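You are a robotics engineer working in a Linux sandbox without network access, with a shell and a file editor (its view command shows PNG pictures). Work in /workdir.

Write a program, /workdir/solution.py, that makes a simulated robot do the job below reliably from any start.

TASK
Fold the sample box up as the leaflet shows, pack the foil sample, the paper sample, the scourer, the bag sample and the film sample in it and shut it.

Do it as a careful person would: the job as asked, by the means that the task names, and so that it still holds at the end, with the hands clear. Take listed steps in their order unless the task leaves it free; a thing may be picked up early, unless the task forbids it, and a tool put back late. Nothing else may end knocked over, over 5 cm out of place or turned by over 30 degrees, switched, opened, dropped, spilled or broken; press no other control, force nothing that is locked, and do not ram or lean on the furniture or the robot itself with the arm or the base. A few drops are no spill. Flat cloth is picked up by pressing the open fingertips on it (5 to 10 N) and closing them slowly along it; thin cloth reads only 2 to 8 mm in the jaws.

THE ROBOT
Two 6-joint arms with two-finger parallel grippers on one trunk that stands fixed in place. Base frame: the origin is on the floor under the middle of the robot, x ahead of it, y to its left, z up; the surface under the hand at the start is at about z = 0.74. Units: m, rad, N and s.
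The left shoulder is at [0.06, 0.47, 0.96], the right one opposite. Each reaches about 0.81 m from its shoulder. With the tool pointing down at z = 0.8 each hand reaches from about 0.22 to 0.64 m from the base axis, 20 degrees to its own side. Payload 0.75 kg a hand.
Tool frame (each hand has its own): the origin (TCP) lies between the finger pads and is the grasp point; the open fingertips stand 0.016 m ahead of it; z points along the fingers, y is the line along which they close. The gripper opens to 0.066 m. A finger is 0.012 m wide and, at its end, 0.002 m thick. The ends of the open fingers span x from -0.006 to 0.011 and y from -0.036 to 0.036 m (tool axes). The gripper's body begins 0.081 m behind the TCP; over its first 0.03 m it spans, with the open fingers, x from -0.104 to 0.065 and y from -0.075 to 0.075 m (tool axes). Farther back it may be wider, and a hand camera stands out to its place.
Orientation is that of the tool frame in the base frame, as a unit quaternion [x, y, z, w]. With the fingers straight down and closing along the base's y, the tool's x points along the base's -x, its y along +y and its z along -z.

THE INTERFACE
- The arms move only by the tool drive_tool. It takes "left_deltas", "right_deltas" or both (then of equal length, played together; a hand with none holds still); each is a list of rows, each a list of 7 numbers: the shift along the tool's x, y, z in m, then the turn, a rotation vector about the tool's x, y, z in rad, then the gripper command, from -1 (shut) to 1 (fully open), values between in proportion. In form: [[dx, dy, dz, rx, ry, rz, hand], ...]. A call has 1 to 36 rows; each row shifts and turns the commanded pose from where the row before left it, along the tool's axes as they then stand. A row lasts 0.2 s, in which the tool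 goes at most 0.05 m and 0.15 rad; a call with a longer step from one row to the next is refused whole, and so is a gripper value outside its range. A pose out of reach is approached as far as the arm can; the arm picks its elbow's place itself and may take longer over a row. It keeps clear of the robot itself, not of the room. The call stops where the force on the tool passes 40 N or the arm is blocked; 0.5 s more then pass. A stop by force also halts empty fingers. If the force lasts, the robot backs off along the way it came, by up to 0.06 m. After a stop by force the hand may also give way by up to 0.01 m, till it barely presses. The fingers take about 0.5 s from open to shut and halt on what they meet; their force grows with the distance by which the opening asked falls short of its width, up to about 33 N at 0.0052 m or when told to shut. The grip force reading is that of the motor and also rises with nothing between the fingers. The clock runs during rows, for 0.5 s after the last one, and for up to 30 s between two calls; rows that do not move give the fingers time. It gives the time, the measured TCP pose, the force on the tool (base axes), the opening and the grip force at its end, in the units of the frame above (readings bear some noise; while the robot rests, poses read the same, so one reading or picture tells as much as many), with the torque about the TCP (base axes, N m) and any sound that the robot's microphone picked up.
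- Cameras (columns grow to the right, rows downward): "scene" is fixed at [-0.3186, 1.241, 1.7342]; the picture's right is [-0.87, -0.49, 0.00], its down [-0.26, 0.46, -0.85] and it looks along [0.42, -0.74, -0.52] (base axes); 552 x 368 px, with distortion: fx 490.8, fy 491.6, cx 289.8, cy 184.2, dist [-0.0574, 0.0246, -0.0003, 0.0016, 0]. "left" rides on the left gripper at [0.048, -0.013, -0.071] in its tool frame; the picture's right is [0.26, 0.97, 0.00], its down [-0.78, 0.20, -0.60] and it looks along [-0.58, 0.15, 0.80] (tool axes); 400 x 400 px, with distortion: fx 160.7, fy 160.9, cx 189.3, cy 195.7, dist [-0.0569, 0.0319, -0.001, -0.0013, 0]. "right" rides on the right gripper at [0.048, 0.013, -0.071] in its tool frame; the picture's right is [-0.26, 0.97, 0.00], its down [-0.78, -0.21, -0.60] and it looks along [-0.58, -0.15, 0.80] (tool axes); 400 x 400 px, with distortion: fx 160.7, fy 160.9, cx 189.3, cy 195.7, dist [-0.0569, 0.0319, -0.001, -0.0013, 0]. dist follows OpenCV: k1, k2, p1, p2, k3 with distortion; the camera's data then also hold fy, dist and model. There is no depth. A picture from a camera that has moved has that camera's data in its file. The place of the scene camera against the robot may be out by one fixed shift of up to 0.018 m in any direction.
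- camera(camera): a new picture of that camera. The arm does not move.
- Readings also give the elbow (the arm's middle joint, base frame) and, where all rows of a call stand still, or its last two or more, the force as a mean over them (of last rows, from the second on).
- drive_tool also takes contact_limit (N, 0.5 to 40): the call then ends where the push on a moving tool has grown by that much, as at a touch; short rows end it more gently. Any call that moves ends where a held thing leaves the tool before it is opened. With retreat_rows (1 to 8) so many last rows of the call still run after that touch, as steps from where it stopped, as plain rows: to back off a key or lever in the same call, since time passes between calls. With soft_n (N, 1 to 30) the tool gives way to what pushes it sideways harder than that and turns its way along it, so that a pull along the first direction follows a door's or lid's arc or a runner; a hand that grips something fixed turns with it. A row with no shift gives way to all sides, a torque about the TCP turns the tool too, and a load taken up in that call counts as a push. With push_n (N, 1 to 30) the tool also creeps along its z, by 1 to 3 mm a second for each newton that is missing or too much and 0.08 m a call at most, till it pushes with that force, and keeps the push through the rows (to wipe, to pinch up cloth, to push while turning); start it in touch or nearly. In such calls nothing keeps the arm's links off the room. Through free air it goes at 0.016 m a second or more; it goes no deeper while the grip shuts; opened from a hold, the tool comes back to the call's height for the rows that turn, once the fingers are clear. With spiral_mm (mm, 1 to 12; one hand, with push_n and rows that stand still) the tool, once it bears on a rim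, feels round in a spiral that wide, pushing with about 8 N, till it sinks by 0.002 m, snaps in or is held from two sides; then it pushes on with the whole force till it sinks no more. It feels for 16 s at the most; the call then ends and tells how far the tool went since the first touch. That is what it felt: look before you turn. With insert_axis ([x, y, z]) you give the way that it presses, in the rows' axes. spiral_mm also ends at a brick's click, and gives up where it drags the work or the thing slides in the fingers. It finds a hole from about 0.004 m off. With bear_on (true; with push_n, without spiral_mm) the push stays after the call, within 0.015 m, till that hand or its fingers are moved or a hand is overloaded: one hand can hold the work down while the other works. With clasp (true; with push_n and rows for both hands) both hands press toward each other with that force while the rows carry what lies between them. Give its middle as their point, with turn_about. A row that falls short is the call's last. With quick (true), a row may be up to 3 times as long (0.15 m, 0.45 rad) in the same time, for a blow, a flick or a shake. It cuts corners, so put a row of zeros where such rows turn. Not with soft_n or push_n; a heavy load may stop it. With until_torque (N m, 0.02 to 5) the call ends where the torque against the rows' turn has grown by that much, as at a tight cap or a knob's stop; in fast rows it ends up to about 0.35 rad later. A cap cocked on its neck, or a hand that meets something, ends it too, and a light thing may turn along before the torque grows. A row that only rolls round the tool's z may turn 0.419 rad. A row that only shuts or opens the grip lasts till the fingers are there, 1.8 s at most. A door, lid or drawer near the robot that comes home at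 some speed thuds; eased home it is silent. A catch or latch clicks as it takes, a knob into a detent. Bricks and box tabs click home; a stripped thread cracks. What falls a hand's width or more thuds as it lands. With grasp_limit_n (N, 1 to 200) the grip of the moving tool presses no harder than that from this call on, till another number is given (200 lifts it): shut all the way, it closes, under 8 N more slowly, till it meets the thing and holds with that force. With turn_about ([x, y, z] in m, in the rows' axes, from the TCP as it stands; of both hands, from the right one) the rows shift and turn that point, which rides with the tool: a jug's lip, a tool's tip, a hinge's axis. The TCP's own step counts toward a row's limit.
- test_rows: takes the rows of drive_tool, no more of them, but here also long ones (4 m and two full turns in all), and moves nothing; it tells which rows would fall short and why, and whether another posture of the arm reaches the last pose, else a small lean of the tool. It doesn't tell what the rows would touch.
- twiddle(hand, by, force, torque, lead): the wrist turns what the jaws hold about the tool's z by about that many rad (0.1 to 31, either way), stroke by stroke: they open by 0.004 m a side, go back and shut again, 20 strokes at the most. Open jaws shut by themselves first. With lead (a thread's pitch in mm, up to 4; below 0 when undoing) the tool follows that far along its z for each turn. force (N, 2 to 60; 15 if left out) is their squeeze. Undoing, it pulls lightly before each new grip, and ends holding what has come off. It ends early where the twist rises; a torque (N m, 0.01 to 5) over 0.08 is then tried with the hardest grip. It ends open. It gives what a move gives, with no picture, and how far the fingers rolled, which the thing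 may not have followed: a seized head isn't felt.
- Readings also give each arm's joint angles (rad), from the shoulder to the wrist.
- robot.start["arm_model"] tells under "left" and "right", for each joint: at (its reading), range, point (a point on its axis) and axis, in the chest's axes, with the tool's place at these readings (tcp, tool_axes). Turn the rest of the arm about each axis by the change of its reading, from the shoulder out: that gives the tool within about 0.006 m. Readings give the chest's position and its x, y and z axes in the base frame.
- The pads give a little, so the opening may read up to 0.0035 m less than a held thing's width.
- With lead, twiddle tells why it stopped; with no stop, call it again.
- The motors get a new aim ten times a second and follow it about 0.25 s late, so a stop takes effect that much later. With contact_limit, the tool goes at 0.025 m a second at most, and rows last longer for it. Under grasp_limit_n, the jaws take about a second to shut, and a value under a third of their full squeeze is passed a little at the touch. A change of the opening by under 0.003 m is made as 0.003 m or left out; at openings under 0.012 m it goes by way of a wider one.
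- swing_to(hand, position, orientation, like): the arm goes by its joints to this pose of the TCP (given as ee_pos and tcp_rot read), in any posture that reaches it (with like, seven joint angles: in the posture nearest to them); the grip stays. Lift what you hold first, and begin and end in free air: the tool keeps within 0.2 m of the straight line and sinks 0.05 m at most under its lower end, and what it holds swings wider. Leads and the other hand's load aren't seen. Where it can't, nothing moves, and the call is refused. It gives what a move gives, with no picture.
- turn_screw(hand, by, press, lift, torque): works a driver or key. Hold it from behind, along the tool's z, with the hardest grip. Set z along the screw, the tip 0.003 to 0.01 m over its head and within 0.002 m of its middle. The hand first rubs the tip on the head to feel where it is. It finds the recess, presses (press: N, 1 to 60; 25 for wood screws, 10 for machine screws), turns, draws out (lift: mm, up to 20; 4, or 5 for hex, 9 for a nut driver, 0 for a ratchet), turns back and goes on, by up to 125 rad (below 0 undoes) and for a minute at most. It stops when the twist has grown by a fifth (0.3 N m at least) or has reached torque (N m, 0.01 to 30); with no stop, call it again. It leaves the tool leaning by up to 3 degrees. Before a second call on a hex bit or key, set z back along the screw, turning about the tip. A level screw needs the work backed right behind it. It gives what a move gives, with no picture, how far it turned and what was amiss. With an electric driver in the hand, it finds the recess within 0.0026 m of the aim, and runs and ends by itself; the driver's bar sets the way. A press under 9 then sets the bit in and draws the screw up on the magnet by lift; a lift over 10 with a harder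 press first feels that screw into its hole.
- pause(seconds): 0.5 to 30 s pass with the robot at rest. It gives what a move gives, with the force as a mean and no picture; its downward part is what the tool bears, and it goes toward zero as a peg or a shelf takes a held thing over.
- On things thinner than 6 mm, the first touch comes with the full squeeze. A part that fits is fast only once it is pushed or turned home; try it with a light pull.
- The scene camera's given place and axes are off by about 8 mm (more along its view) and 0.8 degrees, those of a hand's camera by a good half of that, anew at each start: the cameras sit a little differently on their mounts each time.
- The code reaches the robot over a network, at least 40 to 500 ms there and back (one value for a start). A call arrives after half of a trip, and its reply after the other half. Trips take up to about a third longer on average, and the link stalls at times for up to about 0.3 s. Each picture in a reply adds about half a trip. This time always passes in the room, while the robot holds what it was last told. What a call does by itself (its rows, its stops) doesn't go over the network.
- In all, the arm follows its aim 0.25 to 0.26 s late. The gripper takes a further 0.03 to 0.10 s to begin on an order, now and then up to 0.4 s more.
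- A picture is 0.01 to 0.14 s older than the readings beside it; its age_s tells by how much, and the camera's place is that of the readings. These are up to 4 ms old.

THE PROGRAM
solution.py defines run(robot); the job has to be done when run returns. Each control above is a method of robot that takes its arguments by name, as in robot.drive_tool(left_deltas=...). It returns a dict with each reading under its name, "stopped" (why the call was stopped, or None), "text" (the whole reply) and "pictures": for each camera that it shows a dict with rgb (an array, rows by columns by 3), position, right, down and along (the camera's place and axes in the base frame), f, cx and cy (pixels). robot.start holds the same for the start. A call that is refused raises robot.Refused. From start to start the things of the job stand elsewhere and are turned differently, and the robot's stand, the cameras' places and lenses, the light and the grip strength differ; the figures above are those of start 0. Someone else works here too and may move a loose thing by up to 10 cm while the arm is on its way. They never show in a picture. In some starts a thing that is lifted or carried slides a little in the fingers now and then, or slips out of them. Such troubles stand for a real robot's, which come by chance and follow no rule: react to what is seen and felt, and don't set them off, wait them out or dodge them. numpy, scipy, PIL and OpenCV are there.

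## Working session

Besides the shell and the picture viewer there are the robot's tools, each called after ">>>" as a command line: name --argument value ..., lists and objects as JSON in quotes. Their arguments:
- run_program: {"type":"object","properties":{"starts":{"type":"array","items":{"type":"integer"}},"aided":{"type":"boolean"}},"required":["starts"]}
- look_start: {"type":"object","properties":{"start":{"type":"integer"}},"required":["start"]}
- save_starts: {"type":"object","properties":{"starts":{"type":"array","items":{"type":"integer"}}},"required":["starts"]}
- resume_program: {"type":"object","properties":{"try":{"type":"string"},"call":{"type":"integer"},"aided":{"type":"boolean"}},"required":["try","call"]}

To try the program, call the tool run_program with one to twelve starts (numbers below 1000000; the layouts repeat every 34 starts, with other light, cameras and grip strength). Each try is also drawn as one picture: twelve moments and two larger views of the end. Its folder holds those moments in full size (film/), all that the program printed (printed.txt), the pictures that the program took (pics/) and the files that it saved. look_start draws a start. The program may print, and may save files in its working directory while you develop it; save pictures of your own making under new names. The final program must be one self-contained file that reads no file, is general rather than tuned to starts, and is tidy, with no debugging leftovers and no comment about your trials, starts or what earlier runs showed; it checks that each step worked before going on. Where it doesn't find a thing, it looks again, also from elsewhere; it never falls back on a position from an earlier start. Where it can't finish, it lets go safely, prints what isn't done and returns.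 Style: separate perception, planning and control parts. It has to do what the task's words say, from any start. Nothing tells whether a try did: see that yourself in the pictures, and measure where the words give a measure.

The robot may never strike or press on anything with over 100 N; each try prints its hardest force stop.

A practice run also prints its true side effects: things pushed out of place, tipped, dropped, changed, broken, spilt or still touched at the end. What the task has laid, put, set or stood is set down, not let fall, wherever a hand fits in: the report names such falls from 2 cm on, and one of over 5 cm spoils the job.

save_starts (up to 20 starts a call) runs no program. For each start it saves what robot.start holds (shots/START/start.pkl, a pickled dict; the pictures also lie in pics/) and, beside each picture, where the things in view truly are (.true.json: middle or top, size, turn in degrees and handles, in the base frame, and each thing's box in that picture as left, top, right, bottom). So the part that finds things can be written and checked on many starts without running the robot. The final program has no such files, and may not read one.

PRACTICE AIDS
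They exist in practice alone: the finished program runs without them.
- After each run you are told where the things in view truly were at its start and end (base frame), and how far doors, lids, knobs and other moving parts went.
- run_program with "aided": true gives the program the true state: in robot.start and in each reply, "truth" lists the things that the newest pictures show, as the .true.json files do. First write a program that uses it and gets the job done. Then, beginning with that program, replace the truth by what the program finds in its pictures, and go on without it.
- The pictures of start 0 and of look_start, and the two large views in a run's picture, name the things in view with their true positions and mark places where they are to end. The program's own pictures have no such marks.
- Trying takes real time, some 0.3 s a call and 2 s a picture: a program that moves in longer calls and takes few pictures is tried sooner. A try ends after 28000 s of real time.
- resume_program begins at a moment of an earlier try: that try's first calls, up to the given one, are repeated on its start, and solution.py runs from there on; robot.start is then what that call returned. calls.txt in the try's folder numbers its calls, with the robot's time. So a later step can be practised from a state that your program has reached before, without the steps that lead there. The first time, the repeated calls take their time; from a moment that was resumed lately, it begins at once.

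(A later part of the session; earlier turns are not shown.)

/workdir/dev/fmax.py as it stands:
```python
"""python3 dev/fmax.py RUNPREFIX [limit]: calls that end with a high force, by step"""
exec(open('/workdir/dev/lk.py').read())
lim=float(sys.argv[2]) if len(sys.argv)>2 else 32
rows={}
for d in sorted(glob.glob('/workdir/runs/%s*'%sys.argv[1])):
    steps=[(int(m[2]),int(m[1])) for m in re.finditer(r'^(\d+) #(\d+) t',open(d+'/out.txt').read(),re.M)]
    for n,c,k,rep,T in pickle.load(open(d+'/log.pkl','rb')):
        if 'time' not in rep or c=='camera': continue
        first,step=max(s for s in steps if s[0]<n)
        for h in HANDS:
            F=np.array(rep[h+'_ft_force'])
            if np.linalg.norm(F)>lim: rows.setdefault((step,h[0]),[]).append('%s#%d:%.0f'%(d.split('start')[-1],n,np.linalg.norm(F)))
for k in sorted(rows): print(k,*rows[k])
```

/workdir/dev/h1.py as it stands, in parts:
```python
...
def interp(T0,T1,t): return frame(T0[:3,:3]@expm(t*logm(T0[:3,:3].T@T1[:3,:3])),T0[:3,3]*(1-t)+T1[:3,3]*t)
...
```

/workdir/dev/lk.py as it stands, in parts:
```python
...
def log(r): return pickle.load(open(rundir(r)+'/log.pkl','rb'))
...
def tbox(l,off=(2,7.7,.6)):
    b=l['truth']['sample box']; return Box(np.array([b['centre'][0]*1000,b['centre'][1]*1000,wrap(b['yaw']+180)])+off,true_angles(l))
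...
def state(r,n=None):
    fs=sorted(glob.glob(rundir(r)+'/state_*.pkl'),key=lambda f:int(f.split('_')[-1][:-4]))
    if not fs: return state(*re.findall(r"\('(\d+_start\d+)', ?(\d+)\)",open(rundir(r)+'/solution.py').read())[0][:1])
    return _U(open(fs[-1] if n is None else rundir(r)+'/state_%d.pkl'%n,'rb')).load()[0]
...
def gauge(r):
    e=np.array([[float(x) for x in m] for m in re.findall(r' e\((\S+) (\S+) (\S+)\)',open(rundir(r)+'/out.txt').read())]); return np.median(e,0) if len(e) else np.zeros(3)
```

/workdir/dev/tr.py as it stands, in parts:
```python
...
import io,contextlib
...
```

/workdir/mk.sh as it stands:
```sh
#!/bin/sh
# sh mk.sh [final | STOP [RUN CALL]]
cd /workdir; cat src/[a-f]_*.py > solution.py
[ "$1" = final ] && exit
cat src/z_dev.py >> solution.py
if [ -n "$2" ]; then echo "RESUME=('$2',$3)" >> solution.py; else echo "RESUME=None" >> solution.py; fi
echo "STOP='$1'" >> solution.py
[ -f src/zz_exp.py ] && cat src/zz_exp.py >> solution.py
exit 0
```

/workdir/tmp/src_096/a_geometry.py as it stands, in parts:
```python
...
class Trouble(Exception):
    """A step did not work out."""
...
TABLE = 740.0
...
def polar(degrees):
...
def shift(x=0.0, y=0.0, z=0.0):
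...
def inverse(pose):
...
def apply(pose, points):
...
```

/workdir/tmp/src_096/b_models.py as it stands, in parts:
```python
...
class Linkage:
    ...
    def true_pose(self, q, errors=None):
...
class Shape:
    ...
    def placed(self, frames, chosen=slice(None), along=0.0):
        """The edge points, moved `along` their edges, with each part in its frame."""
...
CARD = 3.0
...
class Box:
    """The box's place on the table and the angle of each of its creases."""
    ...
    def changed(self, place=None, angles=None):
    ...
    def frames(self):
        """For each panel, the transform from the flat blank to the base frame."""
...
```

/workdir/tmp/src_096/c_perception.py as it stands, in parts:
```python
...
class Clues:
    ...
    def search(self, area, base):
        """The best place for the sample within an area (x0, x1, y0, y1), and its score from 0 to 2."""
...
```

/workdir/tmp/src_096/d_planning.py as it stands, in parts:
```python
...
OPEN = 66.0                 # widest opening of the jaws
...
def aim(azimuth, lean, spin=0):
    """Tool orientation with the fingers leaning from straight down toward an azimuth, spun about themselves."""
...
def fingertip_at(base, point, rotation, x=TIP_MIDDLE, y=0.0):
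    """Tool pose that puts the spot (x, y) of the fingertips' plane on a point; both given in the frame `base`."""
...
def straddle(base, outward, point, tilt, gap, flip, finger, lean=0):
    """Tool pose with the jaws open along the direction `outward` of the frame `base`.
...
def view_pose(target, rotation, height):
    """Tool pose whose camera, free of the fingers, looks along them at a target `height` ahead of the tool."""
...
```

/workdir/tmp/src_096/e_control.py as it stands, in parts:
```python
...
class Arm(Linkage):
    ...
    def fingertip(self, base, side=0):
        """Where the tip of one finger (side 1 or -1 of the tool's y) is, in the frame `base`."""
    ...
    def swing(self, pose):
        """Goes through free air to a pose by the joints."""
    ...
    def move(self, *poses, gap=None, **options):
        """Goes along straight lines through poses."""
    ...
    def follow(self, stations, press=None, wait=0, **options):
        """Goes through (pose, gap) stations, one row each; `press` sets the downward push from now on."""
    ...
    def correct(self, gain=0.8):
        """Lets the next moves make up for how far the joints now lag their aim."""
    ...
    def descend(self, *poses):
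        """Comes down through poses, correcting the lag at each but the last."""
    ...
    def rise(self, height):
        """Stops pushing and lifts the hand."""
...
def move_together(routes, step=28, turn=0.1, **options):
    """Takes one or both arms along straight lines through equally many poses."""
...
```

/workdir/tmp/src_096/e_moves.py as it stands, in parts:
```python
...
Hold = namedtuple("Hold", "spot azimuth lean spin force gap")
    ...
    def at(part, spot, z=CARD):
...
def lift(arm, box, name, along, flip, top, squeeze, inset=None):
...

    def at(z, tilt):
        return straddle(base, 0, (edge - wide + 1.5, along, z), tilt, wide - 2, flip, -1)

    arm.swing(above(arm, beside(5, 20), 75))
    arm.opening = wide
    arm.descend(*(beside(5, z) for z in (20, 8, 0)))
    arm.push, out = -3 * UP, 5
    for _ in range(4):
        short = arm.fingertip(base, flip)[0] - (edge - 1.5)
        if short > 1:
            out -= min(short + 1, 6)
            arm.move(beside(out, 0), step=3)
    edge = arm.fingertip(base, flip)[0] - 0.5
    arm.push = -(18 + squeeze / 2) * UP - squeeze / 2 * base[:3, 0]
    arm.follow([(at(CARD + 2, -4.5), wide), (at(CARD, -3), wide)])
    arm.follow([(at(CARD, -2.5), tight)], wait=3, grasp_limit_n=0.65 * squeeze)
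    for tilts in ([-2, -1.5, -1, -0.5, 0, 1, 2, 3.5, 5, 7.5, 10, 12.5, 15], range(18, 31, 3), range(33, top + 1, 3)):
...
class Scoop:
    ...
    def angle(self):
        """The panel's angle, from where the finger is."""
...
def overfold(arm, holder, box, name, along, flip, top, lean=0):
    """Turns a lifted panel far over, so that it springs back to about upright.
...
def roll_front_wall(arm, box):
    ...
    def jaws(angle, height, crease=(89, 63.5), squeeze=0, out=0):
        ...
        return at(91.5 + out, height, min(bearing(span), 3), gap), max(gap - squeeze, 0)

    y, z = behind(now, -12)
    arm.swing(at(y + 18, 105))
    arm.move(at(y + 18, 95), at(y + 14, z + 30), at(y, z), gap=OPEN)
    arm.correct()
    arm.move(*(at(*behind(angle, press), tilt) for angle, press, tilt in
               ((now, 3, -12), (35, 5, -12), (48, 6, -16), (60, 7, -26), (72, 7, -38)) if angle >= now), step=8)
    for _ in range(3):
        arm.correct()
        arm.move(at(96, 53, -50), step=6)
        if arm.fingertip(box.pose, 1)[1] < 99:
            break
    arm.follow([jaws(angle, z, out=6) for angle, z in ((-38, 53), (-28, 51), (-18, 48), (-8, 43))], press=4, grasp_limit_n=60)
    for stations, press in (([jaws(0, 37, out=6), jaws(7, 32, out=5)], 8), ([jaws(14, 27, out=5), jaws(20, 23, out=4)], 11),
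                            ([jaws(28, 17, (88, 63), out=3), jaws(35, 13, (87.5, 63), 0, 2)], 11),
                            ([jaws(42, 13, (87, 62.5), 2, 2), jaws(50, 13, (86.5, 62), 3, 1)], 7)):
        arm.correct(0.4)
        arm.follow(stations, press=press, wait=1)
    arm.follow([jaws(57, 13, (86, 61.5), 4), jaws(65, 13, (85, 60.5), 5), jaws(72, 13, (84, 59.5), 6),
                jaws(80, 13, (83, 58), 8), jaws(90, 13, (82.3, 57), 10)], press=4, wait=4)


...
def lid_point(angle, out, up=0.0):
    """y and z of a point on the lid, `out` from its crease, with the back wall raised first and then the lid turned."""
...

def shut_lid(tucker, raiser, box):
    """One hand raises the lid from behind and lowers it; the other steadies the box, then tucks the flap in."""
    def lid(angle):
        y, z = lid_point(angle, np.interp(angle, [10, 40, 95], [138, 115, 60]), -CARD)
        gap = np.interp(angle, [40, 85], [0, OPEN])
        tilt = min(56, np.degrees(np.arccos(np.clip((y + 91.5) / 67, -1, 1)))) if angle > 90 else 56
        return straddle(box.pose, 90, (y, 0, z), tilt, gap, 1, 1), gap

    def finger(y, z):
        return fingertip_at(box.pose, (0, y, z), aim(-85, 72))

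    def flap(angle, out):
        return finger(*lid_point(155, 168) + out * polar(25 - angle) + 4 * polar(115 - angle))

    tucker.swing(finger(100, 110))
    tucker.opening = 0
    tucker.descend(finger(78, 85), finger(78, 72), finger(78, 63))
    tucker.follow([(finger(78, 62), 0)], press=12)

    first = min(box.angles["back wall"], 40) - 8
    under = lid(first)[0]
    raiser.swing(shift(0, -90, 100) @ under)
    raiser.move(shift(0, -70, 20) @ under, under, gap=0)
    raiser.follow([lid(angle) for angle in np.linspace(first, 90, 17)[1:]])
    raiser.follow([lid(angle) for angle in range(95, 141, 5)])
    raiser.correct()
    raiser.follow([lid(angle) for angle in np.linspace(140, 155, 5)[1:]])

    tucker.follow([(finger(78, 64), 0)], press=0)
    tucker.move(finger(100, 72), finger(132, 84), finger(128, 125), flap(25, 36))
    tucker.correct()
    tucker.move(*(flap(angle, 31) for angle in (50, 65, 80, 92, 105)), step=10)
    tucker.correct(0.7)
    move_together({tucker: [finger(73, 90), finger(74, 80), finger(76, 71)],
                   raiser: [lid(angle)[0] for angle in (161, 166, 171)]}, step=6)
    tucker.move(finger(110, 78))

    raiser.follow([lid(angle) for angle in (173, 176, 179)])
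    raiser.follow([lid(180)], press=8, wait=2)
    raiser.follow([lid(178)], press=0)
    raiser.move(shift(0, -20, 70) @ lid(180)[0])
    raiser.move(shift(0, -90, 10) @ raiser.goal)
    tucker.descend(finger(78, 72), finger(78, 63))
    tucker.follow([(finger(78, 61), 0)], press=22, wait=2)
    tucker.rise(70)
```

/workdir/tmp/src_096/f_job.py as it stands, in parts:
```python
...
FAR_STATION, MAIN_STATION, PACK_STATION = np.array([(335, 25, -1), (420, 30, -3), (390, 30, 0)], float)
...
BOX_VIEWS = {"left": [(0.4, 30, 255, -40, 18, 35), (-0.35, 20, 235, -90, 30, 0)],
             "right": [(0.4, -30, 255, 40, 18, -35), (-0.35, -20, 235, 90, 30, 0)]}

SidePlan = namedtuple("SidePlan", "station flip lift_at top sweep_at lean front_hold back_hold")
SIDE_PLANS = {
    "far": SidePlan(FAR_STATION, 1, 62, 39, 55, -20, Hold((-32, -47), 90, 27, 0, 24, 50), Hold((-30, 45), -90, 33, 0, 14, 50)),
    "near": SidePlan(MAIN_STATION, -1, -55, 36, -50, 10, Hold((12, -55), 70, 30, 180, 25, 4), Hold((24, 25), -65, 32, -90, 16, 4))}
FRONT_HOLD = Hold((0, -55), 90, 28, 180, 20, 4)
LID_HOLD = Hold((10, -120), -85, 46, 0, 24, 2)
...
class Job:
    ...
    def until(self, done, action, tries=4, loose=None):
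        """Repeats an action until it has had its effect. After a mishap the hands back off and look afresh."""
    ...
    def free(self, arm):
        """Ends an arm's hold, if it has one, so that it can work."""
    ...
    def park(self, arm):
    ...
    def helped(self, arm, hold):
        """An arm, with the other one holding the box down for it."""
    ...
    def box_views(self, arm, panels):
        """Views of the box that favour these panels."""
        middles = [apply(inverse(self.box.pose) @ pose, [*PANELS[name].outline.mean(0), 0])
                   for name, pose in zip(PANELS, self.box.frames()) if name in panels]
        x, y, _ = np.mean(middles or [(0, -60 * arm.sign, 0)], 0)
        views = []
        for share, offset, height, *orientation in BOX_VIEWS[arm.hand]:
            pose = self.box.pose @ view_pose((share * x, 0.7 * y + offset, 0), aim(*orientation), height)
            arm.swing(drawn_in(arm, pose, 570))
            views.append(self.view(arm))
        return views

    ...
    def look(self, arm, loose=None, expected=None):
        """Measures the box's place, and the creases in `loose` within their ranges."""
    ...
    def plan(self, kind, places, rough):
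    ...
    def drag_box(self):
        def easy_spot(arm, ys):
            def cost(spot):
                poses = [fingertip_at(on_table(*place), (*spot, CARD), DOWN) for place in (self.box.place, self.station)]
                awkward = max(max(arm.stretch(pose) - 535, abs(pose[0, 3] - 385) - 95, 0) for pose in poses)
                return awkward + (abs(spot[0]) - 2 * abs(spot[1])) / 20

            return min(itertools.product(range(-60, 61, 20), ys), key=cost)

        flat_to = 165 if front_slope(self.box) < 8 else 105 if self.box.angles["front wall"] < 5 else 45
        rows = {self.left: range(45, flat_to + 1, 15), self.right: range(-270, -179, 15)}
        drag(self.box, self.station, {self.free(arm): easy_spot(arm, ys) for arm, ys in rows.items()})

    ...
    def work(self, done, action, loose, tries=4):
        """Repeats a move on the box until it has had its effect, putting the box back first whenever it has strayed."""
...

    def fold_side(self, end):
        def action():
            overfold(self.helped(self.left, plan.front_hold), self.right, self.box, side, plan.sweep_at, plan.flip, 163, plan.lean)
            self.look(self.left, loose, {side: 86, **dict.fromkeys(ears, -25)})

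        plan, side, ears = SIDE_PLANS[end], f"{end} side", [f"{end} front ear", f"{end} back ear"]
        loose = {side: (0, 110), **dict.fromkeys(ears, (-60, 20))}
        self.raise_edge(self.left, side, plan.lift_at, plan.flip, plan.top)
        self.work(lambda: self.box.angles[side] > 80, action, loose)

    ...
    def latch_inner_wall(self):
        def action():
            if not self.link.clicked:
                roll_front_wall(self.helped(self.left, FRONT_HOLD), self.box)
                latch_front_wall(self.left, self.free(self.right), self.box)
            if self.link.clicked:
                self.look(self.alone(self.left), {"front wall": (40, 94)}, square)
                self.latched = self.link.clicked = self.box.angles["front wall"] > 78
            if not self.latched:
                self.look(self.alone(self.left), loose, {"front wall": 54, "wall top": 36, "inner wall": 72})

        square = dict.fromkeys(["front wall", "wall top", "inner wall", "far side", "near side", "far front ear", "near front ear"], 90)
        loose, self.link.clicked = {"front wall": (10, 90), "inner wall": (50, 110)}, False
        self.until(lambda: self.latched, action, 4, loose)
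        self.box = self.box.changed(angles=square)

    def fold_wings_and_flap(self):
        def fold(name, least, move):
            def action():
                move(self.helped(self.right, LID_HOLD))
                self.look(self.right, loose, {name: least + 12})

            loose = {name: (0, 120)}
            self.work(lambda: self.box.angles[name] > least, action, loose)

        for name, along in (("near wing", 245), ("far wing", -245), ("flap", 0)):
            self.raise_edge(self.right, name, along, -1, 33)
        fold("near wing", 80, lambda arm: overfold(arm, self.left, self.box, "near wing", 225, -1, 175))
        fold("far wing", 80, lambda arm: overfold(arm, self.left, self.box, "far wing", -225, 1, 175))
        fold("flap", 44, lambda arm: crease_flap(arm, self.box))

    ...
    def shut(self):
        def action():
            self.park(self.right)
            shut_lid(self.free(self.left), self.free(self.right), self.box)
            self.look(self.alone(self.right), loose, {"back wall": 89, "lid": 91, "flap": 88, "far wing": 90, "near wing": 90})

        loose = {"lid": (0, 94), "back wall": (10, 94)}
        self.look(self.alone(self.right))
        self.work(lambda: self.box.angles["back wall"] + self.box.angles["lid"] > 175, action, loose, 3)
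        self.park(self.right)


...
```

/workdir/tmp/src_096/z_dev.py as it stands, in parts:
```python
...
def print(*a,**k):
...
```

```bash
cd /workdir && python3 dev/tr.py 096_start59 140 147 lr fs; python3 dev/tr.py 096_start49 133 139 lr fs; python3 dev/tr.py 096_start80 144 150 lr fs;  python3 dev/tr.py 096_start59 250 258 lr ns; python3 dev/fmax.py 096 33 | cut -c1-220
```

```text
140 [330 16 2.2]  l(104 52 37)g66/1 F(21 -14 -7) r(-33 -42 5)g50/0 F(3 4 22) 58 
141 [329 16 2.2]  l(45 53 39)g66/1 F(16 -12 -6) r(-32 -42 5)g50/0 F(4 5 22) 134 
142   l(48 46 30) F(-6 11 16) r(-32 -42 5)g50/0 F(4 5 21) 139 
143   l(47 46 28)g66/1 F(-2 7 21) r(-32 -42 5)g50/0 F(3 6 22) 143 
144   l(44 46 27)g66/1 F(5 1 25) r(-32 -42 5)g50/0 F(4 6 21) 146 
145   l(43 47 24)g66/1 F(-6 6 26) r(-32 -42 5)g50/0 F(3 6 21) 150 
146   l(90 51 96) F(-0 -1 -9) r(-33 -43 4)g50/0 F(2 4 22) 83 
133 [335 21 2.0]  l(105 53 35)g66/2 F(22 -14 -8) r(-35 -41 5)g50/1 F(3 6 22) 56 
134 [334 21 2.0]  l(44 53 39)g66/1 F(19 -9 -5) r(-34 -42 5)g50/0 F(3 6 22) 135 
135   l(47 47 31) F(-7 12 15) r(-34 -42 5)g50/0 F(5 7 21) 140 
136   l(46 47 28)g66/1 F(-5 12 21) r(-34 -42 5)g50/0 F(4 7 20) 144 
137   l(44 46 26)g66/1 F(7 0 24) r(-34 -42 5)g50/0 F(2 6 21) 148 
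138   l(43 47 22)g66/1 F(7 -4 24) r(-34 -42 5)g50/1 F(3 6 21) 155 
139   l(89 51 96) F(-3 1 -9) r(-34 -42 5)g50/0 F(2 6 21) 87 
144 [332 26 0.6]  l(110 51 38) F(24 -15 -6) r(-33 -45 4)g51/0 F(3 7 20) 52 
145 [331 26 0.6]  l(46 50 39) F(20 -14 -5) r(-32 -45 4)g51/0 F(2 6 20) 135 
146   l(50 44 31)g66/1 F(-7 12 16) r(-33 -46 4)g51/0 F(2 8 20) 140 
147   l(48 44 28)g66/2 F(6 0 20) r(-33 -46 4)g51/0 F(3 6 18) 143 
148   l(47 44 26)g66/1 F(8 -5 22) r(-33 -46 4)g51/0 F(2 7 20) 147 
149   l(45 44 24)g66/1 F(8 -6 24) r(-33 -46 4)g51/0 F(3 8 20) 150 
150   l(91 50 95) F(-2 2 -9) r(-32 -46 5)g51/0 F(1 6 21) 83 
250 [418 27 -3.8]  l(-140 45 7) F(2 -2 6) r(15 -52 6)g3/0 F(5 5 23) 16 
251 [418 26 -3.8]  l(-108 43 32)g66/1 F(-16 14 6) r(14 -51 6)g3/0 F(6 6 23) 55 
252 [419 26 -3.8]  l(-45 44 36) F(-21 14 6) r(13 -51 6)g3/0 F(6 5 22) 138 
253   l(-39 44 30)g66/1 F(-6 5 24) r(14 -52 6)g3/0 F(5 4 24) 147 
254   l(-36 45 23) F(0 2 20) r(14 -52 6)g3/0 F(5 4 25) 158 
255   l(-36 45 21)g65/0 F(-4 6 18) r(14 -52 6)g3/0 F(5 3 25) 160 
256   l(-88 46 95) F(1 1 -9) r(14 -52 6)g3/0 F(4 4 25) 85 
(4, 'l') 49#113:36 49#114:34 51#130:34 52#136:33 52#140:35 52#141:34 52#142:34 57#74:35 57#75:36 57#76:35 57#78:33 57#92:34 57#94:36 58#159:33 63#95:35 63#96:33 75#114:35 75#115:34 75#117:34 80#90:35 80#94:37 80#95:36 80
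(5, 'r') 49#180:34 49#185:34 49#196:33 51#196:34 51#200:34
(7, 'l') 80#241:33
(9, 'l') 49#366:34 51#378:33 53#340:35 57#328:36 58#380:35 59#332:35 63#309:34
(10, 'l') 61#344:40 75#395:38 75#396:36 75#406:35 75#440:34 80#427:35 80#464:36
(10, 'r') 49#416:33 49#417:33 49#421:35 54#398:34 58#432:36 75#389:35 75#390:36 75#394:35 75#395:35 75#399:35 75#400:35 75#404:34 80#427:33 80#431:34 80#436:36 80#437:33
(12, 'r') 61#468:34 61#469:33 61#514:35 61#515:35
(13, 'r') 49#549:35 59#510:33 61#545:33 75#564:34
(20, 'r') 57#718:34
```

```bash
cd /workdir && python3 dev/tr.py 096_start80 407 432 l fw,wt,iw,fs,ffe | cut -c1-110; python3 dev/tr.py 096_start80 461 466 l fw,wt,iw,fs,ffe | cut -c1-110;  grep -A8 '^10 ' runs/096_start75/out.txt | cut -c1-150
```

```text
407 [407 1 -6.4]  l(54 109 43) F(-17 14 4) 49 1 56 84 92 
408   l(55 76 65) F(21 -13 -9) 74 1 56 84 92 
409   l(55 75 78) F(1 -0 3) 83 1 56 84 92 
410 [408 0 -7.4]  l(53 82 62)g58/17 F(-14 17 10) 69 -4 86 84 92 
411   l(53 81 44)g55/5 F(-12 16 7) 62 4 101 84 92 
412   l(53 79 35)g53/5 F(1 5 8) 61 5 108 84 95 
413 [408 -1 -7.4]  l(54 78 29)g49/8 F(1 7 13) 58 6 114 90 93 
414   l(55 78 25)g47/28 F(-9 16 11) 58 2 117 90 95 
415 [407 1 -6.4]  l(53 74 18)g48/30 F(-16 21 4) 77 3 110 92 124 
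416 [406 1 -6.4]  l(54 74 19)g48/30 F(-14 18 6) 78 3 109 92 124 
417   l(53 74 18)g48/30 F(-14 14 4) 78 3 109 92 124 
419   l(53 74 17)g48/30 F(-8 10 6) 78 3 109 92 123 
420   l(53 74 17)g48/30 F(-7 9 6) 78 3 109 92 123 
421   l(53 74 17)g48/30 F(-7 8 6) 78 3 109 92 123 
422 [405 1 -6.4]  l(54 76 17)g49/7 F(-17 19 7) 78 5 108 92 122 
423   l(54 77 16)g49/6 F(-14 17 7) 75 6 108 91 117 
424 [403 -1 -7.4]  l(54 83 13)g49/7 F(-10 16 7) 70 7 110 92 111 
425 [402 -2 -8.4]  l(54 86 13)g49/6 F(-9 14 6) 68 7 111 92 108 
426   l(54 86 12)g49/7 F(-9 14 6) 67 7 112 92 104 
427   l(54 87 11)g49/4 F(-21 28 7) 67 7 112 92 100 
428   l(54 87 12)g49/4 F(-18 23 6) 67 7 111 92 98 
429   l(54 87 11)g49/4 F(-15 21 6) 67 7 112 92 97 
430   l(54 86 11)g49/4 F(-15 20 6) 67 7 112 92 96 
431   l(54 87 11)g49/4 F(-13 18 7) 67 7 112 92 94 
432   l(52 89 6)g47/9 F(14 -12 -3) 67 7 112 92 91 
461 [384 -14 -17.4]  l(52 80 44)g53/1 F(-15 12 8) 73 6 105 85 93 
462   l(52 78 35)g51/2 F(-7 4 11) 76 8 113 91 92 
463   l(53 75 31)g50/4 F(5 -7 15) 79 8 115 92 95 
464   l(53 74 34)g44/24 F(-25 18 18) 80 4 119 92 95 
465 [386 -15 -17.4]  l(53 75 40)g38/23 F(16 -15 4) 82 1 123 92 95 stopped in row 5 (left hand): the force on t
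466 [386 -16 -17.4]  l(53 75 40)g52/0 F(2 -2 -0) 82 5 115 90 94 
10 #366 t610 roll the inner wall over and latch it
  #374 STOP stopped in row 3 (left hand): the held thing left the tool; the commanded pose is now the measured one
  #409 latch_front_wall 
  #414 t693 [417.8, 3.4, -6.8] e(-5 7 0.2) a0.92 fw=45/43 ~wt=36/2 iw=71/63 ~ffe=95/89 ~nfe=92/87
  #438 heard: click, click
  #444 latch_front_wall 
  #449 t755 [416.6, 2.2, -6.8] e(-6 7 0.2) a0.95 fw=94/90 ~wt=90/83 ~iw=90/96
11 #449 t755 place the box for its lid
  #453 t759 [416.4, 1.3, -6.8] e(-7 6 0.2) a0.96 ~wt=90/83 ~iw=90/96
```

```bash
cd /workdir && python3 dev/tr.py 096_start75 368 384 l fw,wt,iw,fs,ffe | cut -c1-110; python3 - <<'E'
import pickle,re,glob,subprocess
exec(open('/workdir/dev/lk.py').read())
for d in sorted(glob.glob('/workdir/runs/096_*')):
    r=d.split('/')[-1]; G=log(r); out=open(d+'/out.txt').read(); job=state(r); off=gauge(r)
    n0=int(re.search(r'^10 #(\d+)',out,re.M)[1]); s=''
    for n,c,k,rep,T in G:
        if n0<n<n0+14 and k.get('grasp_limit_n')==60:
            for m in (n-1,n):
                _,_,_,rep,T=G[m-1]; box=tbox(dict(truth=T),off); q=np.delete(np.array(rep['left_joint angles']),2); g=rep['left_finger_gap']*1000
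                P=inverse(box.pose)@job.left.true_pose(q)
                o,i=apply(P,[4,(g+1)/2,16]),apply(P,[4,-(g+1)/2,16])
                s+=' | out(%.0f %.0f) in(%.0f %.0f) g%.0f/%.0f fw%.0f iw%.0f'%(*o[1:],*i[1:],g,rep['left_grasp_force'],box.angles['front wall'],box.angles['inner wall'])
    print(r[9:],s)
E
```

```text
368 [423 20 -3.0]  l(54 125 20) F(-16 11 5) 21 1 58 85 91 
369 [423 19 -3.0]  l(59 81 63)g66/1 F(20 -7 -10) 68 1 58 81 92 
370   l(55 75 78)g66/1 F(5 -1 3) 84 1 58 81 92 
371 [424 18 -3.0]  l(54 81 61)g58/19 F(-20 18 9) 70 -4 90 81 92 
372 [424 18 -4.0]  l(54 82 44)g55/9 F(-15 16 9) 62 3 105 81 93 
373   l(53 79 32)g52/8 F(-10 12 9) 58 4 106 82 87 
374   l(52 78 20)g46/27 F(-2 3 0) 51 1 110 83 82 stopped in row 3 (left hand): the held thing left the tool; t
375 [425 18 -4.0]  l(51 78 20)g46/28 F(0 1 -0) 51 1 110 83 82 
376   l(51 77 20)g47/27 F(4 4 -0) 51 1 110 83 82 
377 [424 18 -4.0]  l(52 76 22)g47/28 F(-13 14 -2) 56 1 110 83 86 
378 [423 19 -3.0]  l(54 70 28)g46/27 F(-22 18 0) 77 1 110 89 116 
379 [424 20 -3.0]  l(53 69 28)g46/27 F(-11 10 2) 77 1 110 89 116 
380   l(53 69 28)g46/28 F(-8 9 1) 77 1 110 89 116 
382   l(54 70 28)g46/28 F(-5 5 2) 77 1 111 90 116 
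383 [425 20 -3.0]  l(53 70 28)g46/28 F(-6 4 0) 78 1 111 90 117 
384 [428 18 -3.0]  l(49 71 27)g47/28 F(-6 4 -0) 80 1 110 92 121 
49  | out(94 56) in(51 107) g66/0 fw86 iw60 | out(92 55) in(47 84) g53/0 fw88 iw66
51  | out(97 51) in(54 102) g66/0 fw83 iw57 | out(94 47) in(48 76) g53/0 fw86 iw76
52  | out(96 54) in(53 106) g66/0 fw83 iw56 | out(97 46) in(51 74) g53/0 fw81 iw81
53  | out(97 54) in(54 105) g66/1 fw82 iw54 | out(94 54) in(49 83) g53/0 fw84 iw69
54  | out(99 51) in(56 102) g66/1 fw81 iw54 | out(95 55) in(50 84) g53/0 fw86 iw67
57  | out(96 54) in(54 106) g66/1 fw84 iw58 | out(97 46) in(51 75) g53/1 fw83 iw79
58  | out(97 54) in(54 105) g66/0 fw83 iw58 | out(95 56) in(50 85) g52/0 fw85 iw69
59  | out(94 55) in(51 106) g66/0 fw87 iw58 | out(93 55) in(48 84) g53/0 fw88 iw66
61  | out(98 53) in(55 105) g66/0 fw81 iw55 | out(98 45) in(52 74) g53/0 fw80 iw83
63  | out(97 52) in(53 103) g66/1 fw83 iw59 | out(94 55) in(49 84) g53/0 fw87 iw67
75  | out(97 52) in(54 103) g66/1 fw84 iw58 | out(107 46) in(56 76) g58/19 fw70 iw90
80  | out(96 55) in(53 107) g66/0 fw84 iw55 | out(95 55) in(50 84) g52/0 fw84 iw69
```

```bash
cd /workdir && python3 - <<'E'
exec(open('/workdir/dev/lk.py').read())
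for d in sorted(glob.glob('/workdir/runs/096_*')):
    r=d.split('/')[-1]; G=log(r); out=open(d+'/out.txt').read(); job=state(r)
    m=re.search(r'^20 #(\d+).*\n  #(\d+) t\d+ (\[.*?\])',out,re.M)
    if not m: continue
    n0=int(m[2]); box=Box(eval(m[3]))
    def lid(angle):
        y, z = lid_point(angle, np.interp(angle, [10, 40, 95], [138, 115, 60]), -CARD)
        gap = np.interp(angle, [40, 85], [0, OPEN])
        tilt = min(56, np.degrees(np.arccos(np.clip((y + 91.5) / 67, -1, 1)))) if angle > 90 else 56
        return straddle(box.pose, 90, (y, 0, z), tilt, gap, 1, 1), gap
    both=[n for n,c,k,rep,T in G if n>n0 and 'left_deltas' in k and 'right_deltas' in k][0]
    s=''
    for m,a in ((both-5,140),(both-4,155),(both,171),(both+2,179),(both+3,180)):
        _,_,_,rep,T=G[m-1]; q=np.delete(np.array(rep['right_joint angles']),2)
        P=inverse(box.pose)@job.right.true_pose(q); g=rep['right_finger_gap']*1000
        o=apply(P,[4,33.5,16]); o2=apply(inverse(box.pose)@lid(a)[0],[4,33.5,16])
        s+=' | %d: (%.0f %.0f) d(%.0f %.0f) ld%.0f'%(a,*o[1:],*(o-o2)[1:],T['back wall']['now']+T['lid']['now'])
    print(r[9:],s)
E
```

```text
49  | 140: (-47 99) d(-2 1) ld135 | 155: (-37 86) d(-1 2) ld151 | 171: (-30 71) d(0 2) ld168 | 179: (-27 65) d(2 4) ld173 | 180: (-28 59) d(1 -0) ld178
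51  | 140: (-47 99) d(-3 1) ld135 | 155: (-37 85) d(-1 0) ld151 | 171: (-31 70) d(-1 1) ld168 | 179: (-28 63) d(1 3) ld174 | 180: (-29 59) d(0 -1) ld179
52  | 140: (-46 99) d(-1 2) ld135 | 155: (-36 87) d(0 3) ld150 | 171: (-31 69) d(-1 0) ld168 | 179: (-28 64) d(1 3) ld174 | 180: (-29 58) d(-0 -1) ld179
53  | 140: (-47 98) d(-2 0) ld136 | 155: (-37 86) d(-1 1) ld152 | 171: (-32 69) d(-2 0) ld170 | 179: (-28 64) d(1 3) ld175 | 180: (-29 59) d(-0 -0) ld180
54  | 140: (-47 100) d(-2 2) ld135 | 155: (-36 85) d(-0 1) ld151 | 171: (-31 69) d(-1 -0) ld168 | 179: (-27 63) d(2 2) ld174 | 180: (-27 60) d(2 0) ld177
57  | 140: (-49 102) d(-4 5) ld129 | 155: (-37 102) d(-1 18) ld130 | 171: (-26 76) d(4 7) ld129 | 179: (-26 55) d(3 -6) ld92 | 180: (-27 50) d(2 -9) ld92
58  | 140: (-46 100) d(-1 3) ld136 | 155: (-37 87) d(-1 2) ld151 | 171: (-33 69) d(-3 0) ld170 | 179: (-28 64) d(1 3) ld175 | 180: (-30 58) d(-1 -1) ld180
59  | 140: (-46 99) d(-2 1) ld135 | 155: (-37 85) d(-1 1) ld152 | 171: (-30 72) d(-0 3) ld167 | 179: (-28 64) d(1 3) ld174 | 180: (-27 62) d(2 3) ld176
61  | 140: (-46 100) d(-1 2) ld136 | 155: (-36 86) d(-1 1) ld151 | 171: (-30 74) d(0 5) ld164 | 179: (-25 74) d(4 13) ld164 | 180: (-24 74) d(5 15) ld164
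63  | 140: (-48 99) d(-3 2) ld135 | 155: (-35 87) d(1 3) ld152 | 171: (-28 73) d(2 4) ld166 | 179: (-25 66) d(4 5) ld173 | 180: (-27 61) d(2 2) ld178
75  | 140: (-47 98) d(-2 0) ld136 | 155: (-36 86) d(0 2) ld151 | 171: (-31 71) d(-1 2) ld167 | 179: (-27 66) d(2 6) ld173 | 180: (-29 57) d(-0 -2) ld181
```

```bash
cd /workdir && python3 - <<'E'
import re
def sub(f,a,b):
    s=open(f).read(); assert s.count(a)==1,(f,a,s.count(a)); open(f,'w').write(s.replace(a,b))
M='src/e_moves.py'; J='src/f_job.py'
sub(M,"""    for _ in range(4):
        if scoop.angle() < top - 2.5:""","""    for _ in range(7):
        if scoop.angle() < top - 2.5:""")
sub(M,"""    for _ in range(3):
        arm.correct()
        arm.move(at(96, 53, -50), step=6)
        if arm.fingertip(box.pose, 1)[1] < 99:
            break
    arm.follow([jaws(angle, z, out=6) for angle, z in ((-38, 53), (-28, 51), (-18, 48), (-8, 43))], press=4, grasp_limit_n=60)
""","""    for _ in range(3):
        arm.correct()
        arm.move(at(95, 53, -60), step=6)
        if arm.fingertip(box.pose, 1)[1] < 97.5:
            break
    arm.follow([(at(96, 54, -60, gap), gap) for gap in (60, 54)], wait=2, grasp_limit_n=60)
    arm.follow([jaws(angle, z, out=6) for angle, z in ((-48, 53), (-38, 53), (-28, 51), (-18, 48), (-8, 43))], press=4)
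""")
s=open(M).read(); i=s.index('def shut_lid(')
s=s[:i]+'''def shut_lid(tucker, raiser, box):
    """One hand raises the lid from behind and lowers it; the other steadies the box, then tucks the flap in."""
    low = 60 if box.angles["lid"] < 12 else 42      # once the lid's crease is soft, the back wall needs its own push

    def lid(angle):
        y, z = lid_point(angle, np.interp(angle, [10, 40, 95, 125, 150], [138, 115, low, low, 60]), -CARD)
        gap = np.interp(angle, [40, 85], [0, OPEN])
        tilt = min(56, np.degrees(np.arccos(np.clip((y + 91.5) / 67, -1, 1)))) if angle > 90 else 56
        return straddle(box.pose, 90, (y, 0, z), tilt, gap, 1, 1), gap

    def caught():
        return (raiser.pose - raiser.goal)[2, 3] > 9

    def finger(y, z):
        return fingertip_at(box.pose, (0, y, z), aim(-85, 72))

    def flap(angle, out):
        return finger(*lid_point(155, 168) + out * polar(25 - angle) + 4 * polar(115 - angle))

    def tuck(inward):
        tucker.move(finger(110, 74), finger(132, 84), finger(128, 125), flap(25, 36))
        tucker.correct()
        tucker.move(*(flap(angle, 31) for angle in (50, 65, 80, 92, 105)), step=10)
        tucker.correct(0.7)
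        move_together({tucker: [finger(y - inward, z) for y, z in ((70, 87), (71, 76), (73, 69))],
                       raiser: [lid(angle)[0] for angle in (161, 166, 171)]}, step=6)
        tucker.move(finger(110, 78))
        raiser.follow([lid(angle) for angle in (173, 176, 179)])
        raiser.follow([lid(180)], press=8, wait=2)

    tucker.swing(finger(100, 110))
    tucker.opening = 0
    tucker.descend(finger(78, 85), finger(78, 72), finger(78, 63))
    tucker.follow([(finger(78, 62), 0)], press=12)

    first = min(box.angles["back wall"], 40) - 8
    under = lid(first)[0]
    raiser.swing(shift(0, -90, 100) @ under)
    raiser.move(shift(0, -70, 20) @ under, under, gap=0)
    raiser.follow([lid(angle) for angle in np.linspace(first, 90, 17)[1:]])
    raiser.follow([lid(angle) for angle in range(95, 141, 5)])
    raiser.correct()
    raiser.follow([lid(angle) for angle in np.linspace(140, 155, 5)[1:]])
    if caught():
        raise Trouble("a wing has caught on a side")

    tucker.follow([(finger(78, 66), 0)], press=0)
    for inward in (0, 4, 7):
        tuck(inward)
        if not caught():
            break
        raiser.follow([lid(angle) for angle in (175, 168, 160, 151, 155)], press=0)
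    else:
        raise Trouble("the flap has caught on the front wall")

    raiser.follow([lid(178)], press=0)
    raiser.move(shift(0, -20, 70) @ lid(180)[0])
    raiser.move(shift(0, -90, 10) @ raiser.goal)
    tucker.descend(finger(90, 82), finger(70, 76), finger(70, 63))
    tucker.follow([(finger(70, 61), 0)], press=22, wait=2)
    tucker.rise(70)


'''
open(M,'w').write(s)
sub(J,'''SidePlan = namedtuple("SidePlan", "station flip lift_at top sweep_at lean front_hold back_hold")
SIDE_PLANS = {
    "far": SidePlan(FAR_STATION, 1, 62, 39, 55, -20, Hold((-32, -47), 90, 27, 0, 24, 50), Hold((-30, 45), -90, 33, 0, 14, 50)),
    "near": SidePlan(MAIN_STATION, -1, -55, 36, -50, 10, Hold((12, -55), 70, 30, 180, 25, 4), Hold((24, 25), -65, 32, -90, 16, 4))}
''','''SidePlan = namedtuple("SidePlan", "station flip lift_at lift_to sweep_at sweep_to lean front_hold back_hold")
SIDE_PLANS = {"far": SidePlan(FAR_STATION, 1, 62, 39, 55, 158, -20,
                              Hold((-32, -47), 90, 27, 0, 24, 50), Hold((-30, 45), -90, 33, 0, 14, 50)),
              "near": SidePlan(MAIN_STATION, -1, -55, 36, -50, 163, 10,
                               Hold((12, -55), 70, 30, 180, 25, 4), Hold((24, 25), -65, 32, -90, 16, 4))}
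''')
sub(J,'''    def fold_side(self, end):
        def action():
            overfold(self.helped(self.left, plan.front_hold), self.right, self.box, side, plan.sweep_at, plan.flip, 163, plan.lean)
''','''    def fold_side(self, end):
        """A side must not end up leaning inward, where a wing would land on it; so a second sweep is a shorter one."""
        def action():
            top = plan.sweep_to if self.box.angles[side] < 70 else 148
            overfold(self.helped(self.left, plan.front_hold), self.right, self.box, side, plan.sweep_at, plan.flip, top, plan.lean)
''')
sub(J,"plan.flip, plan.top)","plan.flip, plan.lift_to)")
sub(J,"self.box.angles[side] > 80","self.box.angles[side] > 78")
sub(J,'fold("near wing", 80,','fold("near wing", 83,'); sub(J,'fold("far wing", 80,','fold("far wing", 83,')
sub(J,"self.look(self.right, loose, {name: least + 12})","self.look(self.right, loose, {name: least + 9})")
sub(J,'fold("flap", 44,','fold("flap", 45,')
sub(J,"self.until(lambda: self.latched, action, 4, loose)","self.work(lambda: self.latched, action, loose, 5)")
sub(J,"< 5 else 45\n        rows = {self.left: range(45,","< 5 else 30\n        rows = {self.left: range(30,")
sub(J,'''        views = []
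        for share, offset, height, *orientation in BOX_VIEWS[arm.hand]:
            pose = self.box.pose @ view_pose((share * x, 0.7 * y + offset, 0), aim(*orientation), height)
''','''        views, higher = [], max(0.0, Box.shape.placed(self.box.frames())[:, 2].max() - TABLE - 150)
        for share, offset, height, *orientation in BOX_VIEWS[arm.hand]:
            pose = self.box.pose @ view_pose((share * x, 0.7 * y + offset, 0), aim(*orientation), height + higher)
''')
sub(J,'''            self.park(self.right)
            shut_lid(self.free(self.left), self.free(self.right), self.box)
''','''            self.park(self.right)
            box, self.box = self.box, self.box.changed(angles={"back wall": 40, "lid": 35})   # where a loose lid springs to
            shut_lid(self.free(self.left), self.free(self.right), box)
''')
sub(J,'loose = {"lid": (0, 94), "back wall": (10, 94)}','loose = {"lid": (0, 94), "back wall": (10, 94), "flap": (44, 92)}')
E
sh mk.sh '' && cat dev/dry2.py | head -80
```

```text
"""dry run of src on a kinematic mock: python3 dev/dry2.py LAYOUT... [-v]"""
exec(open('/workdir/dev/lib.py').read())
V='-v' in sys.argv
def spheres(L,q,gap,arm=True):
    S=[]
    for k in (1,-1):
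        y=gap/2
        S+=[(4,k*(y+2),11,5.5),(4,k*(y+4),0,8),(3,k*(y+7),-14,12),(3,k*(y+10),-30,17)]+[(x,k*(y+12),z,17) for x in (-10,14) for z in (-48,-66)]
    S+=[(x,y,-88,16) for x in (-12,12) for y in np.linspace(-62,62,7)]
    S+=[(55,0,-82,24),(33,0,-90,20),(-70,0,-108,28),(-95,0,-120,30),(-45,0,-100,22),(-12,0,-125,36),(-12,0,-160,36),(0,0,-200,40)]
    S=np.array(S,float); T,J,_=L.chain(q); P=apply(T,S[:,:3]); r=S[:,3]
    P=np.vstack([P]+[J[3]+(J[2]-J[3])*t for t in np.linspace(.1,1,8)]); r=np.r_[r,[36]*8]
    return P,r
def caller():
    f=sys._getframe(); names=[]
    while f:
        names.append(f.f_code.co_name); f=f.f_back
    skip={'caller','chk','put','drive_tool','swing_to','call','drive','move_together','move','follow','stay','descend','action','until','<lambda>','<module>','main','note','<listcomp>','<genexpr>'}
    return '<'.join([n for n in names if n not in skip][:4])
class Mock:
    class Refused(Exception): pass
    def __init__(s,n):
        st=pickle.load(open(f'/workdir/shots/{n}/start.pkl','rb')); s.start=st; s.r=dict(st); s.L={h:Linkage(h) for h in HANDS}
        s.q={h:np.delete(np.array(st[h+'_joint angles']),2) for h in HANDS}
        s.cmd={h:frame(Rotation.from_quat(st[h+'_tcp_rot']).as_matrix(),np.array(st[h+'_ee_pos'])*1000) for h in HANDS}; s.t=0; s.n=0; s.notes={}; s.job=None; s.hold={h:0 for h in HANDS}
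    def note(s,what,val):
        k=(s.job.step,caller(),what); s.notes[k]=min(s.notes.get(k,1e9),val)
    def put(s,h):
        q=s.L[h].joints_for(s.cmd[h],s.q[h])
        if q is None: s.note('REACH '+h,0); return
        s.q[h]=q; s.r[h+'_joint angles']=np.insert(q,2,0); s.r[h+'_ee_pos']=s.cmd[h][:3,3]/1000; s.r[h+'_tcp_rot']=Rotation.from_matrix(s.cmd[h][:3,:3]).as_quat(); s.chk(h)
        if s.L[h].room(q)<0.1: s.note('limit '+h+str(np.minimum(q-Linkage.LIMITS[0],Linkage.LIMITS[1]-q).argmin()),s.L[h].room(q))
        if s.L[h].stretch(s.cmd[h])>584: s.note('stretch '+h,-s.L[h].stretch(s.cmd[h]))
    def chk(s,h,free=False):
        (P,r),(Q,t)=[spheres(s.L[k],s.q[k],s.r[k+'_finger_gap']*1000) for k in HANDS]; d=(np.linalg.norm(P[:,None]-Q,axis=2)-r[:,None]-t).min()
        s.least=min(getattr(s,'least',999),d)
        if d<(40 if free else 22): s.note('apart '+h,d)
        j=s.job; G=apply(s.L[h].read_pose(s.q[h]),gripper_points(round(s.r[h+'_finger_gap']*1000)))
        if 1:
            d=clearances(G,FURNITURE[1:]+[LEAFLET,wall_obstacle(find_wall(0))]).min()
            if d<5: s.note('furn '+h,d)
            if j.step_k>1 and not any(w in caller() for w in ('pick_up','set_down','carry')):
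                d=clearances(G,j.sample_obstacles(getattr(j,'kind',None))).min()
                if d<(25 if free else 10): s.note('sample '+h,d)
            if free or 'glide' in caller():
                d=clearances(G,box_obstacles(j.box)+FURNITURE[:1]).min()
                if d<18: s.note('box '+h,d)
    def rep(s): s.n+=1; return {**s.r,'stopped':None,'text':'heard: click' if 'latch_front' in caller() else '','time':s.t}
    def drive_tool(s,left_deltas=None,right_deltas=None,**k):
        for i in range(len(left_deltas or right_deltas)):
          for h,rows in (('left',left_deltas),('right',right_deltas)):
            if rows:
                r=rows[i]; assert np.linalg.norm(r[:3])<=.05 and np.linalg.norm(r[3:6])<=.15 and len(rows)<=36
                q0=s.q[h]; s.cmd[h]=s.cmd[h]@frame(turned(r[3:6]),np.array(r[:3])*1000); s.put(h)
                if np.abs(s.q[h]-q0).max()>0.45: s.note('jump '+h,-np.abs(s.q[h]-q0).max())
                g=(r[6]+1)*.033; c=caller(); s.r[h+'_grasp_force']=5
                if 'pick_up' in c and g<.001: s.hold[h]=s.job.kind.width/1000
                if g>.001: s.hold[h]=0
                s.r[h+'_finger_gap']=max(g,s.hold[h]) if 'lift' not in c and 'twist' not in c else .062 if 'lift' in c else max(g,.003)
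        s.t+=0.5+0.2*len(left_deltas or right_deltas); return s.rep()
    def swing_to(s,hand,position,orientation,like=None):
        s.cmd[hand]=frame(Rotation.from_quat(orientation).as_matrix(),np.array(position)*1000); q0,q1=s.q[hand],np.delete(np.array(like),2)
        a,b=s.L[hand].read_pose(q0)[:3,3],s.cmd[hand][:3,3]
        for u in np.linspace(0,1,int(np.abs(q1-q0).max()/.12)+3)[1:]:
            s.q[hand]=q0+(q1-q0)*u; s.chk(hand,True); p=s.L[hand].read_pose(s.q[hand])[:3,3]
            if p[2]<min(a[2],b[2])-40: s.note('sink '+hand,p[2]-min(a[2],b[2]))
            off=np.linalg.norm(p-a-(b-a)*np.clip((p-a)@(b-a)/((b-a)@(b-a)+1e-9),0,1))
            if off>170: s.note('wide '+hand,-off)
        s.put(hand); s.t+=1+np.abs(q1-q0).max(); return s.rep()
    def camera(s,camera): s.t+=.5; return s.rep()
    def pause(s,seconds): return s.rep()
exec(open('/workdir/dev/fake.py').read())
def main(n):
    global T
    T=truth0(n); T['n']=n; m=Mock(n); job=m.job=Job(m); t0=time.time(); ev=job.events=[]
    T.setdefault('scourer',dict(centre=[.43,-.5,.75],yaw=30))
    try:
        for k,(name,step) in enumerate(job.steps()):
            job.step,job.step_k=name,k; step()
    except Trouble as e: ev.append('FAILED %s: %s'%(name,e))
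```

```bash
cd /workdir && python3 dev/dry2.py 0 7 12 23 2>&1 | cut -c1-250
```

```text
0 t989 calls 618 cpu 10 fi~0.0 fo~0.0 fo>2.4 pa>1.1 sc>2.0 ba>1.0 fi>0.7
7 t990 calls 619 cpu 10 ba~0.0 pa~0.0 fo>2.4 pa>1.1 sc>3.4 ba>1.0 fi>0.7
12 t968 calls 601 cpu 9 fi~0.0 fo>2.4 pa>1.1 sc>2.6 ba>1.0 fi>0.7
23 t932 calls 578 cpu 8 fo>2.4 pa>2.5 sc>3.3 ba>1.0 fi>0.7
fold up the far side | lift<placed_action<_until<work | stretch left -584 [0, 7, 12, 23] 4
fold up the far side | swing<box_views<look<placed_action | apart left 27 [0, 7, 12, 23] 4
crease the lid's wings and | swing<box_views<look<placed_action | apart right 38 [0, 7, 12, 23] 4
```

```bash
cd /workdir && head -5 dev/lib.py; mv src tmp/src_new && cp -r tmp/src_096 src && python3 dev/dry2.py 0 2>&1 | cut -c1-200; rm -r src && mv tmp/src_new src; sh mk.sh ''
```

```text
import glob,json,pickle,sys,time,os
exec(''.join(open(f).read() for f in sorted(glob.glob('/workdir/src/[a-f]_*.py'))))
np.set_printoptions(precision=2,suppress=True,linewidth=200)
def load(f):
    c=json.load(open(f[:-4]+'.json')); c['rgb']=cv2.imread(f)[:,:,::-1].copy(); return c
0 t986 calls 616 cpu 10 fi~0.0 fo~0.0 fo>2.4 pa>1.1 sc>2.0 ba>1.0 fi>0.7
fold up the far side | lift<placed_action<_until<work | stretch left -584 [0] 1
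fold up the far side | swing<box_views<look<placed_action | apart left 27 [0] 1
crease the lid's wings and | swing<box_views<look<placed_action | apart right 38 [0] 1
```

```bash
cd /workdir && cat mk.sh; ls runs/096_start61 | head -40; sh mk.sh '' 096_start61 687
```

```text
#!/bin/sh
# sh mk.sh [final | STOP [RUN CALL]]
cd /workdir; cat src/[a-f]_*.py > solution.py
[ "$1" = final ] && exit
cat src/z_dev.py >> solution.py
if [ -n "$2" ]; then echo "RESUME=('$2',$3)" >> solution.py; else echo "RESUME=None" >> solution.py; fi
echo "STOP='$1'" >> solution.py
[ -f src/zz_exp.py ] && cat src/zz_exp.py >> solution.py
exit 0
calls.txt
film
film.png
log.pkl
looks.pkl
out.txt
pics
printed.txt
solution.py
state_122.pkl
state_182.pkl
state_200.pkl
state_233.pkl
state_293.pkl
state_335.pkl
state_398.pkl
state_414.pkl
state_42.pkl
state_53.pkl
state_532.pkl
state_552.pkl
state_571.pkl
state_590.pkl
state_628.pkl
state_648.pkl
state_667.pkl
state_687.pkl
state_72.pkl
state_87.pkl
```

>>> resume_program --try "096_start61" --call 687 --aided true

```text
start 61: the program ran to its end; ended at 1223 s after 37 calls; force stops 1, the hardest at 40 N; side effects: none; picture: runs/097_start61/film.png
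truly, at the start (base frame, m): sample box middle [0.424, -0.045, 0.741], turned 175.0 degrees; foil sample middle [0.339, 0.287, 0.751], turned -5.0 degrees; sample box inside top [0.424, -0.047, 0.743], turned 175.0 degrees; paper sample middle [0.666, 0.237, 0.751], turned 141.0 degrees; scourer middle [0.398, -0.56, 0.751], turned -153.0 degrees; bag sample middle [0.343, -0.48, 0.753], turned -3.0 degrees; film sample middle [0.508, -0.463, 0.753], turned -21.0 degrees; sample box right front ear middle [0.298, 0.082, 0.741], turned to -0.0 degrees (shut 90.0, open 0.0); sample box front wall middle [0.435, 0.071, 0.741], turned to -0.0 degrees (shut 90.0, open 0.0); sample box right side middle [0.288, -0.033, 0.741], turned to 0.0 degrees (shut 90.0, open 0.0); sample box wall top middle [0.437, 0.102, 0.741], turned to -0.0 degrees (shut 90.0, open 0.0); sample box inner wall middle [0.44, 0.132, 0.741], turned to -0.0 degrees (shut 90.0, open 0.0); sample box right lid wing middle [0.278, -0.265, 0.741], turned to 0.0 degrees (shut 90.0, open 0.0); sample box lid middle [0.404, -0.272, 0.741], turned to 0.0 degrees (shut 90.0, open 0.0); sample box lid flap middle [0.395, -0.379, 0.741], turned to 0.0 degrees (shut 90.0, open 0.0); sample box right back ear middle [0.278, -0.148, 0.741], turned to 0.0 degrees (shut 90.0, open 0.0)
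truly, at the end (base frame, m): sample box middle [0.4, 0.032, 0.741], turned 180.0 degrees; foil sample middle [0.464, 0.022, 0.754], turned 90.0 degrees; sample box inside top [0.4, 0.03, 0.743], turned 180.0 degrees; paper sample middle [0.419, 0.019, 0.754], turned 90.0 degrees; sample box wall top middle [0.401, 0.118, 0.797], turned to 80.4 degrees (shut 90.0, open 0.0); sample box front wall middle [0.401, 0.121, 0.769], turned to 89.6 degrees (shut 90.0, open 0.0); sample box right front ear middle [0.321, 0.118, 0.769], turned to 89.6 degrees (shut 90.0, open 0.0); sample box inner wall middle [0.401, 0.114, 0.771], turned to 100.0 degrees (shut 90.0, open 0.0); sample box lid flap middle [0.401, 0.11, 0.772], turned to 85.7 degrees (shut 90.0, open 0.0); sample box left front ear middle [0.481, 0.117, 0.769], turned to 89.6 degrees (shut 90.0, open 0.0); sample box back wall middle [0.4, -0.059, 0.769], turned to 87.7 degrees (shut 90.0, open 0.0); sample box right back ear middle [0.32, -0.054, 0.769], turned to 89.6 degrees (shut 90.0, open 0.0); sample box lid middle [0.4, 0.025, 0.796], turned to 92.9 degrees (shut 90.0, open 0.0); sample box right lid wing middle [0.295, 0.028, 0.774], turned to 89.6 degrees (shut 90.0, open 0.0); sample box right side middle [0.291, 0.032, 0.769], turned to 89.3 degrees (shut 90.0, open 0.0); sample box left side middle [0.509, 0.031, 0.769], turned to 89.3 degrees (shut 90.0, open 0.0)
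truly, parts that move: sample box right front ear turns from 90 (shut) to 0 (open) degrees: -0 at the start, -72 to 172 on the way, 89.6 at the end; sample box front wall turns from 90 (shut) to 0 (open) degrees: -0 at the start, -0.1 to 91.3 on the way, 89.6 at the end; sample box right side turns from 90 (shut) to 0 (open) degrees: 0 at the start, 0 to 159.9 on the way, 89.3 at the end; sample box wall top turns from 90 (shut) to 0 (open) degrees: -0 at the start, -0.5 to 82.6 on the way, 80.4 at the end; sample box inner wall turns from 90 (shut) to 0 (open) degrees: -0 at the start, -0.1 to 125.6 on the way, 100 at the end; sample box right lid wing turns from 90 (shut) to 0 (open) degrees: 0 at the start, 0 to 168.8 on the way, 89.6 at the end; sample box lid turns from 90 (shut) to 0 (open) degrees: 0 at the start, -1.4 to 92.9 on the way, 92.9 at the end; sample box lid flap turns from 90 (shut) to 0 (open) degrees: 0 at the start, 0 to 109.2 on the way, 85.7 at the end
```

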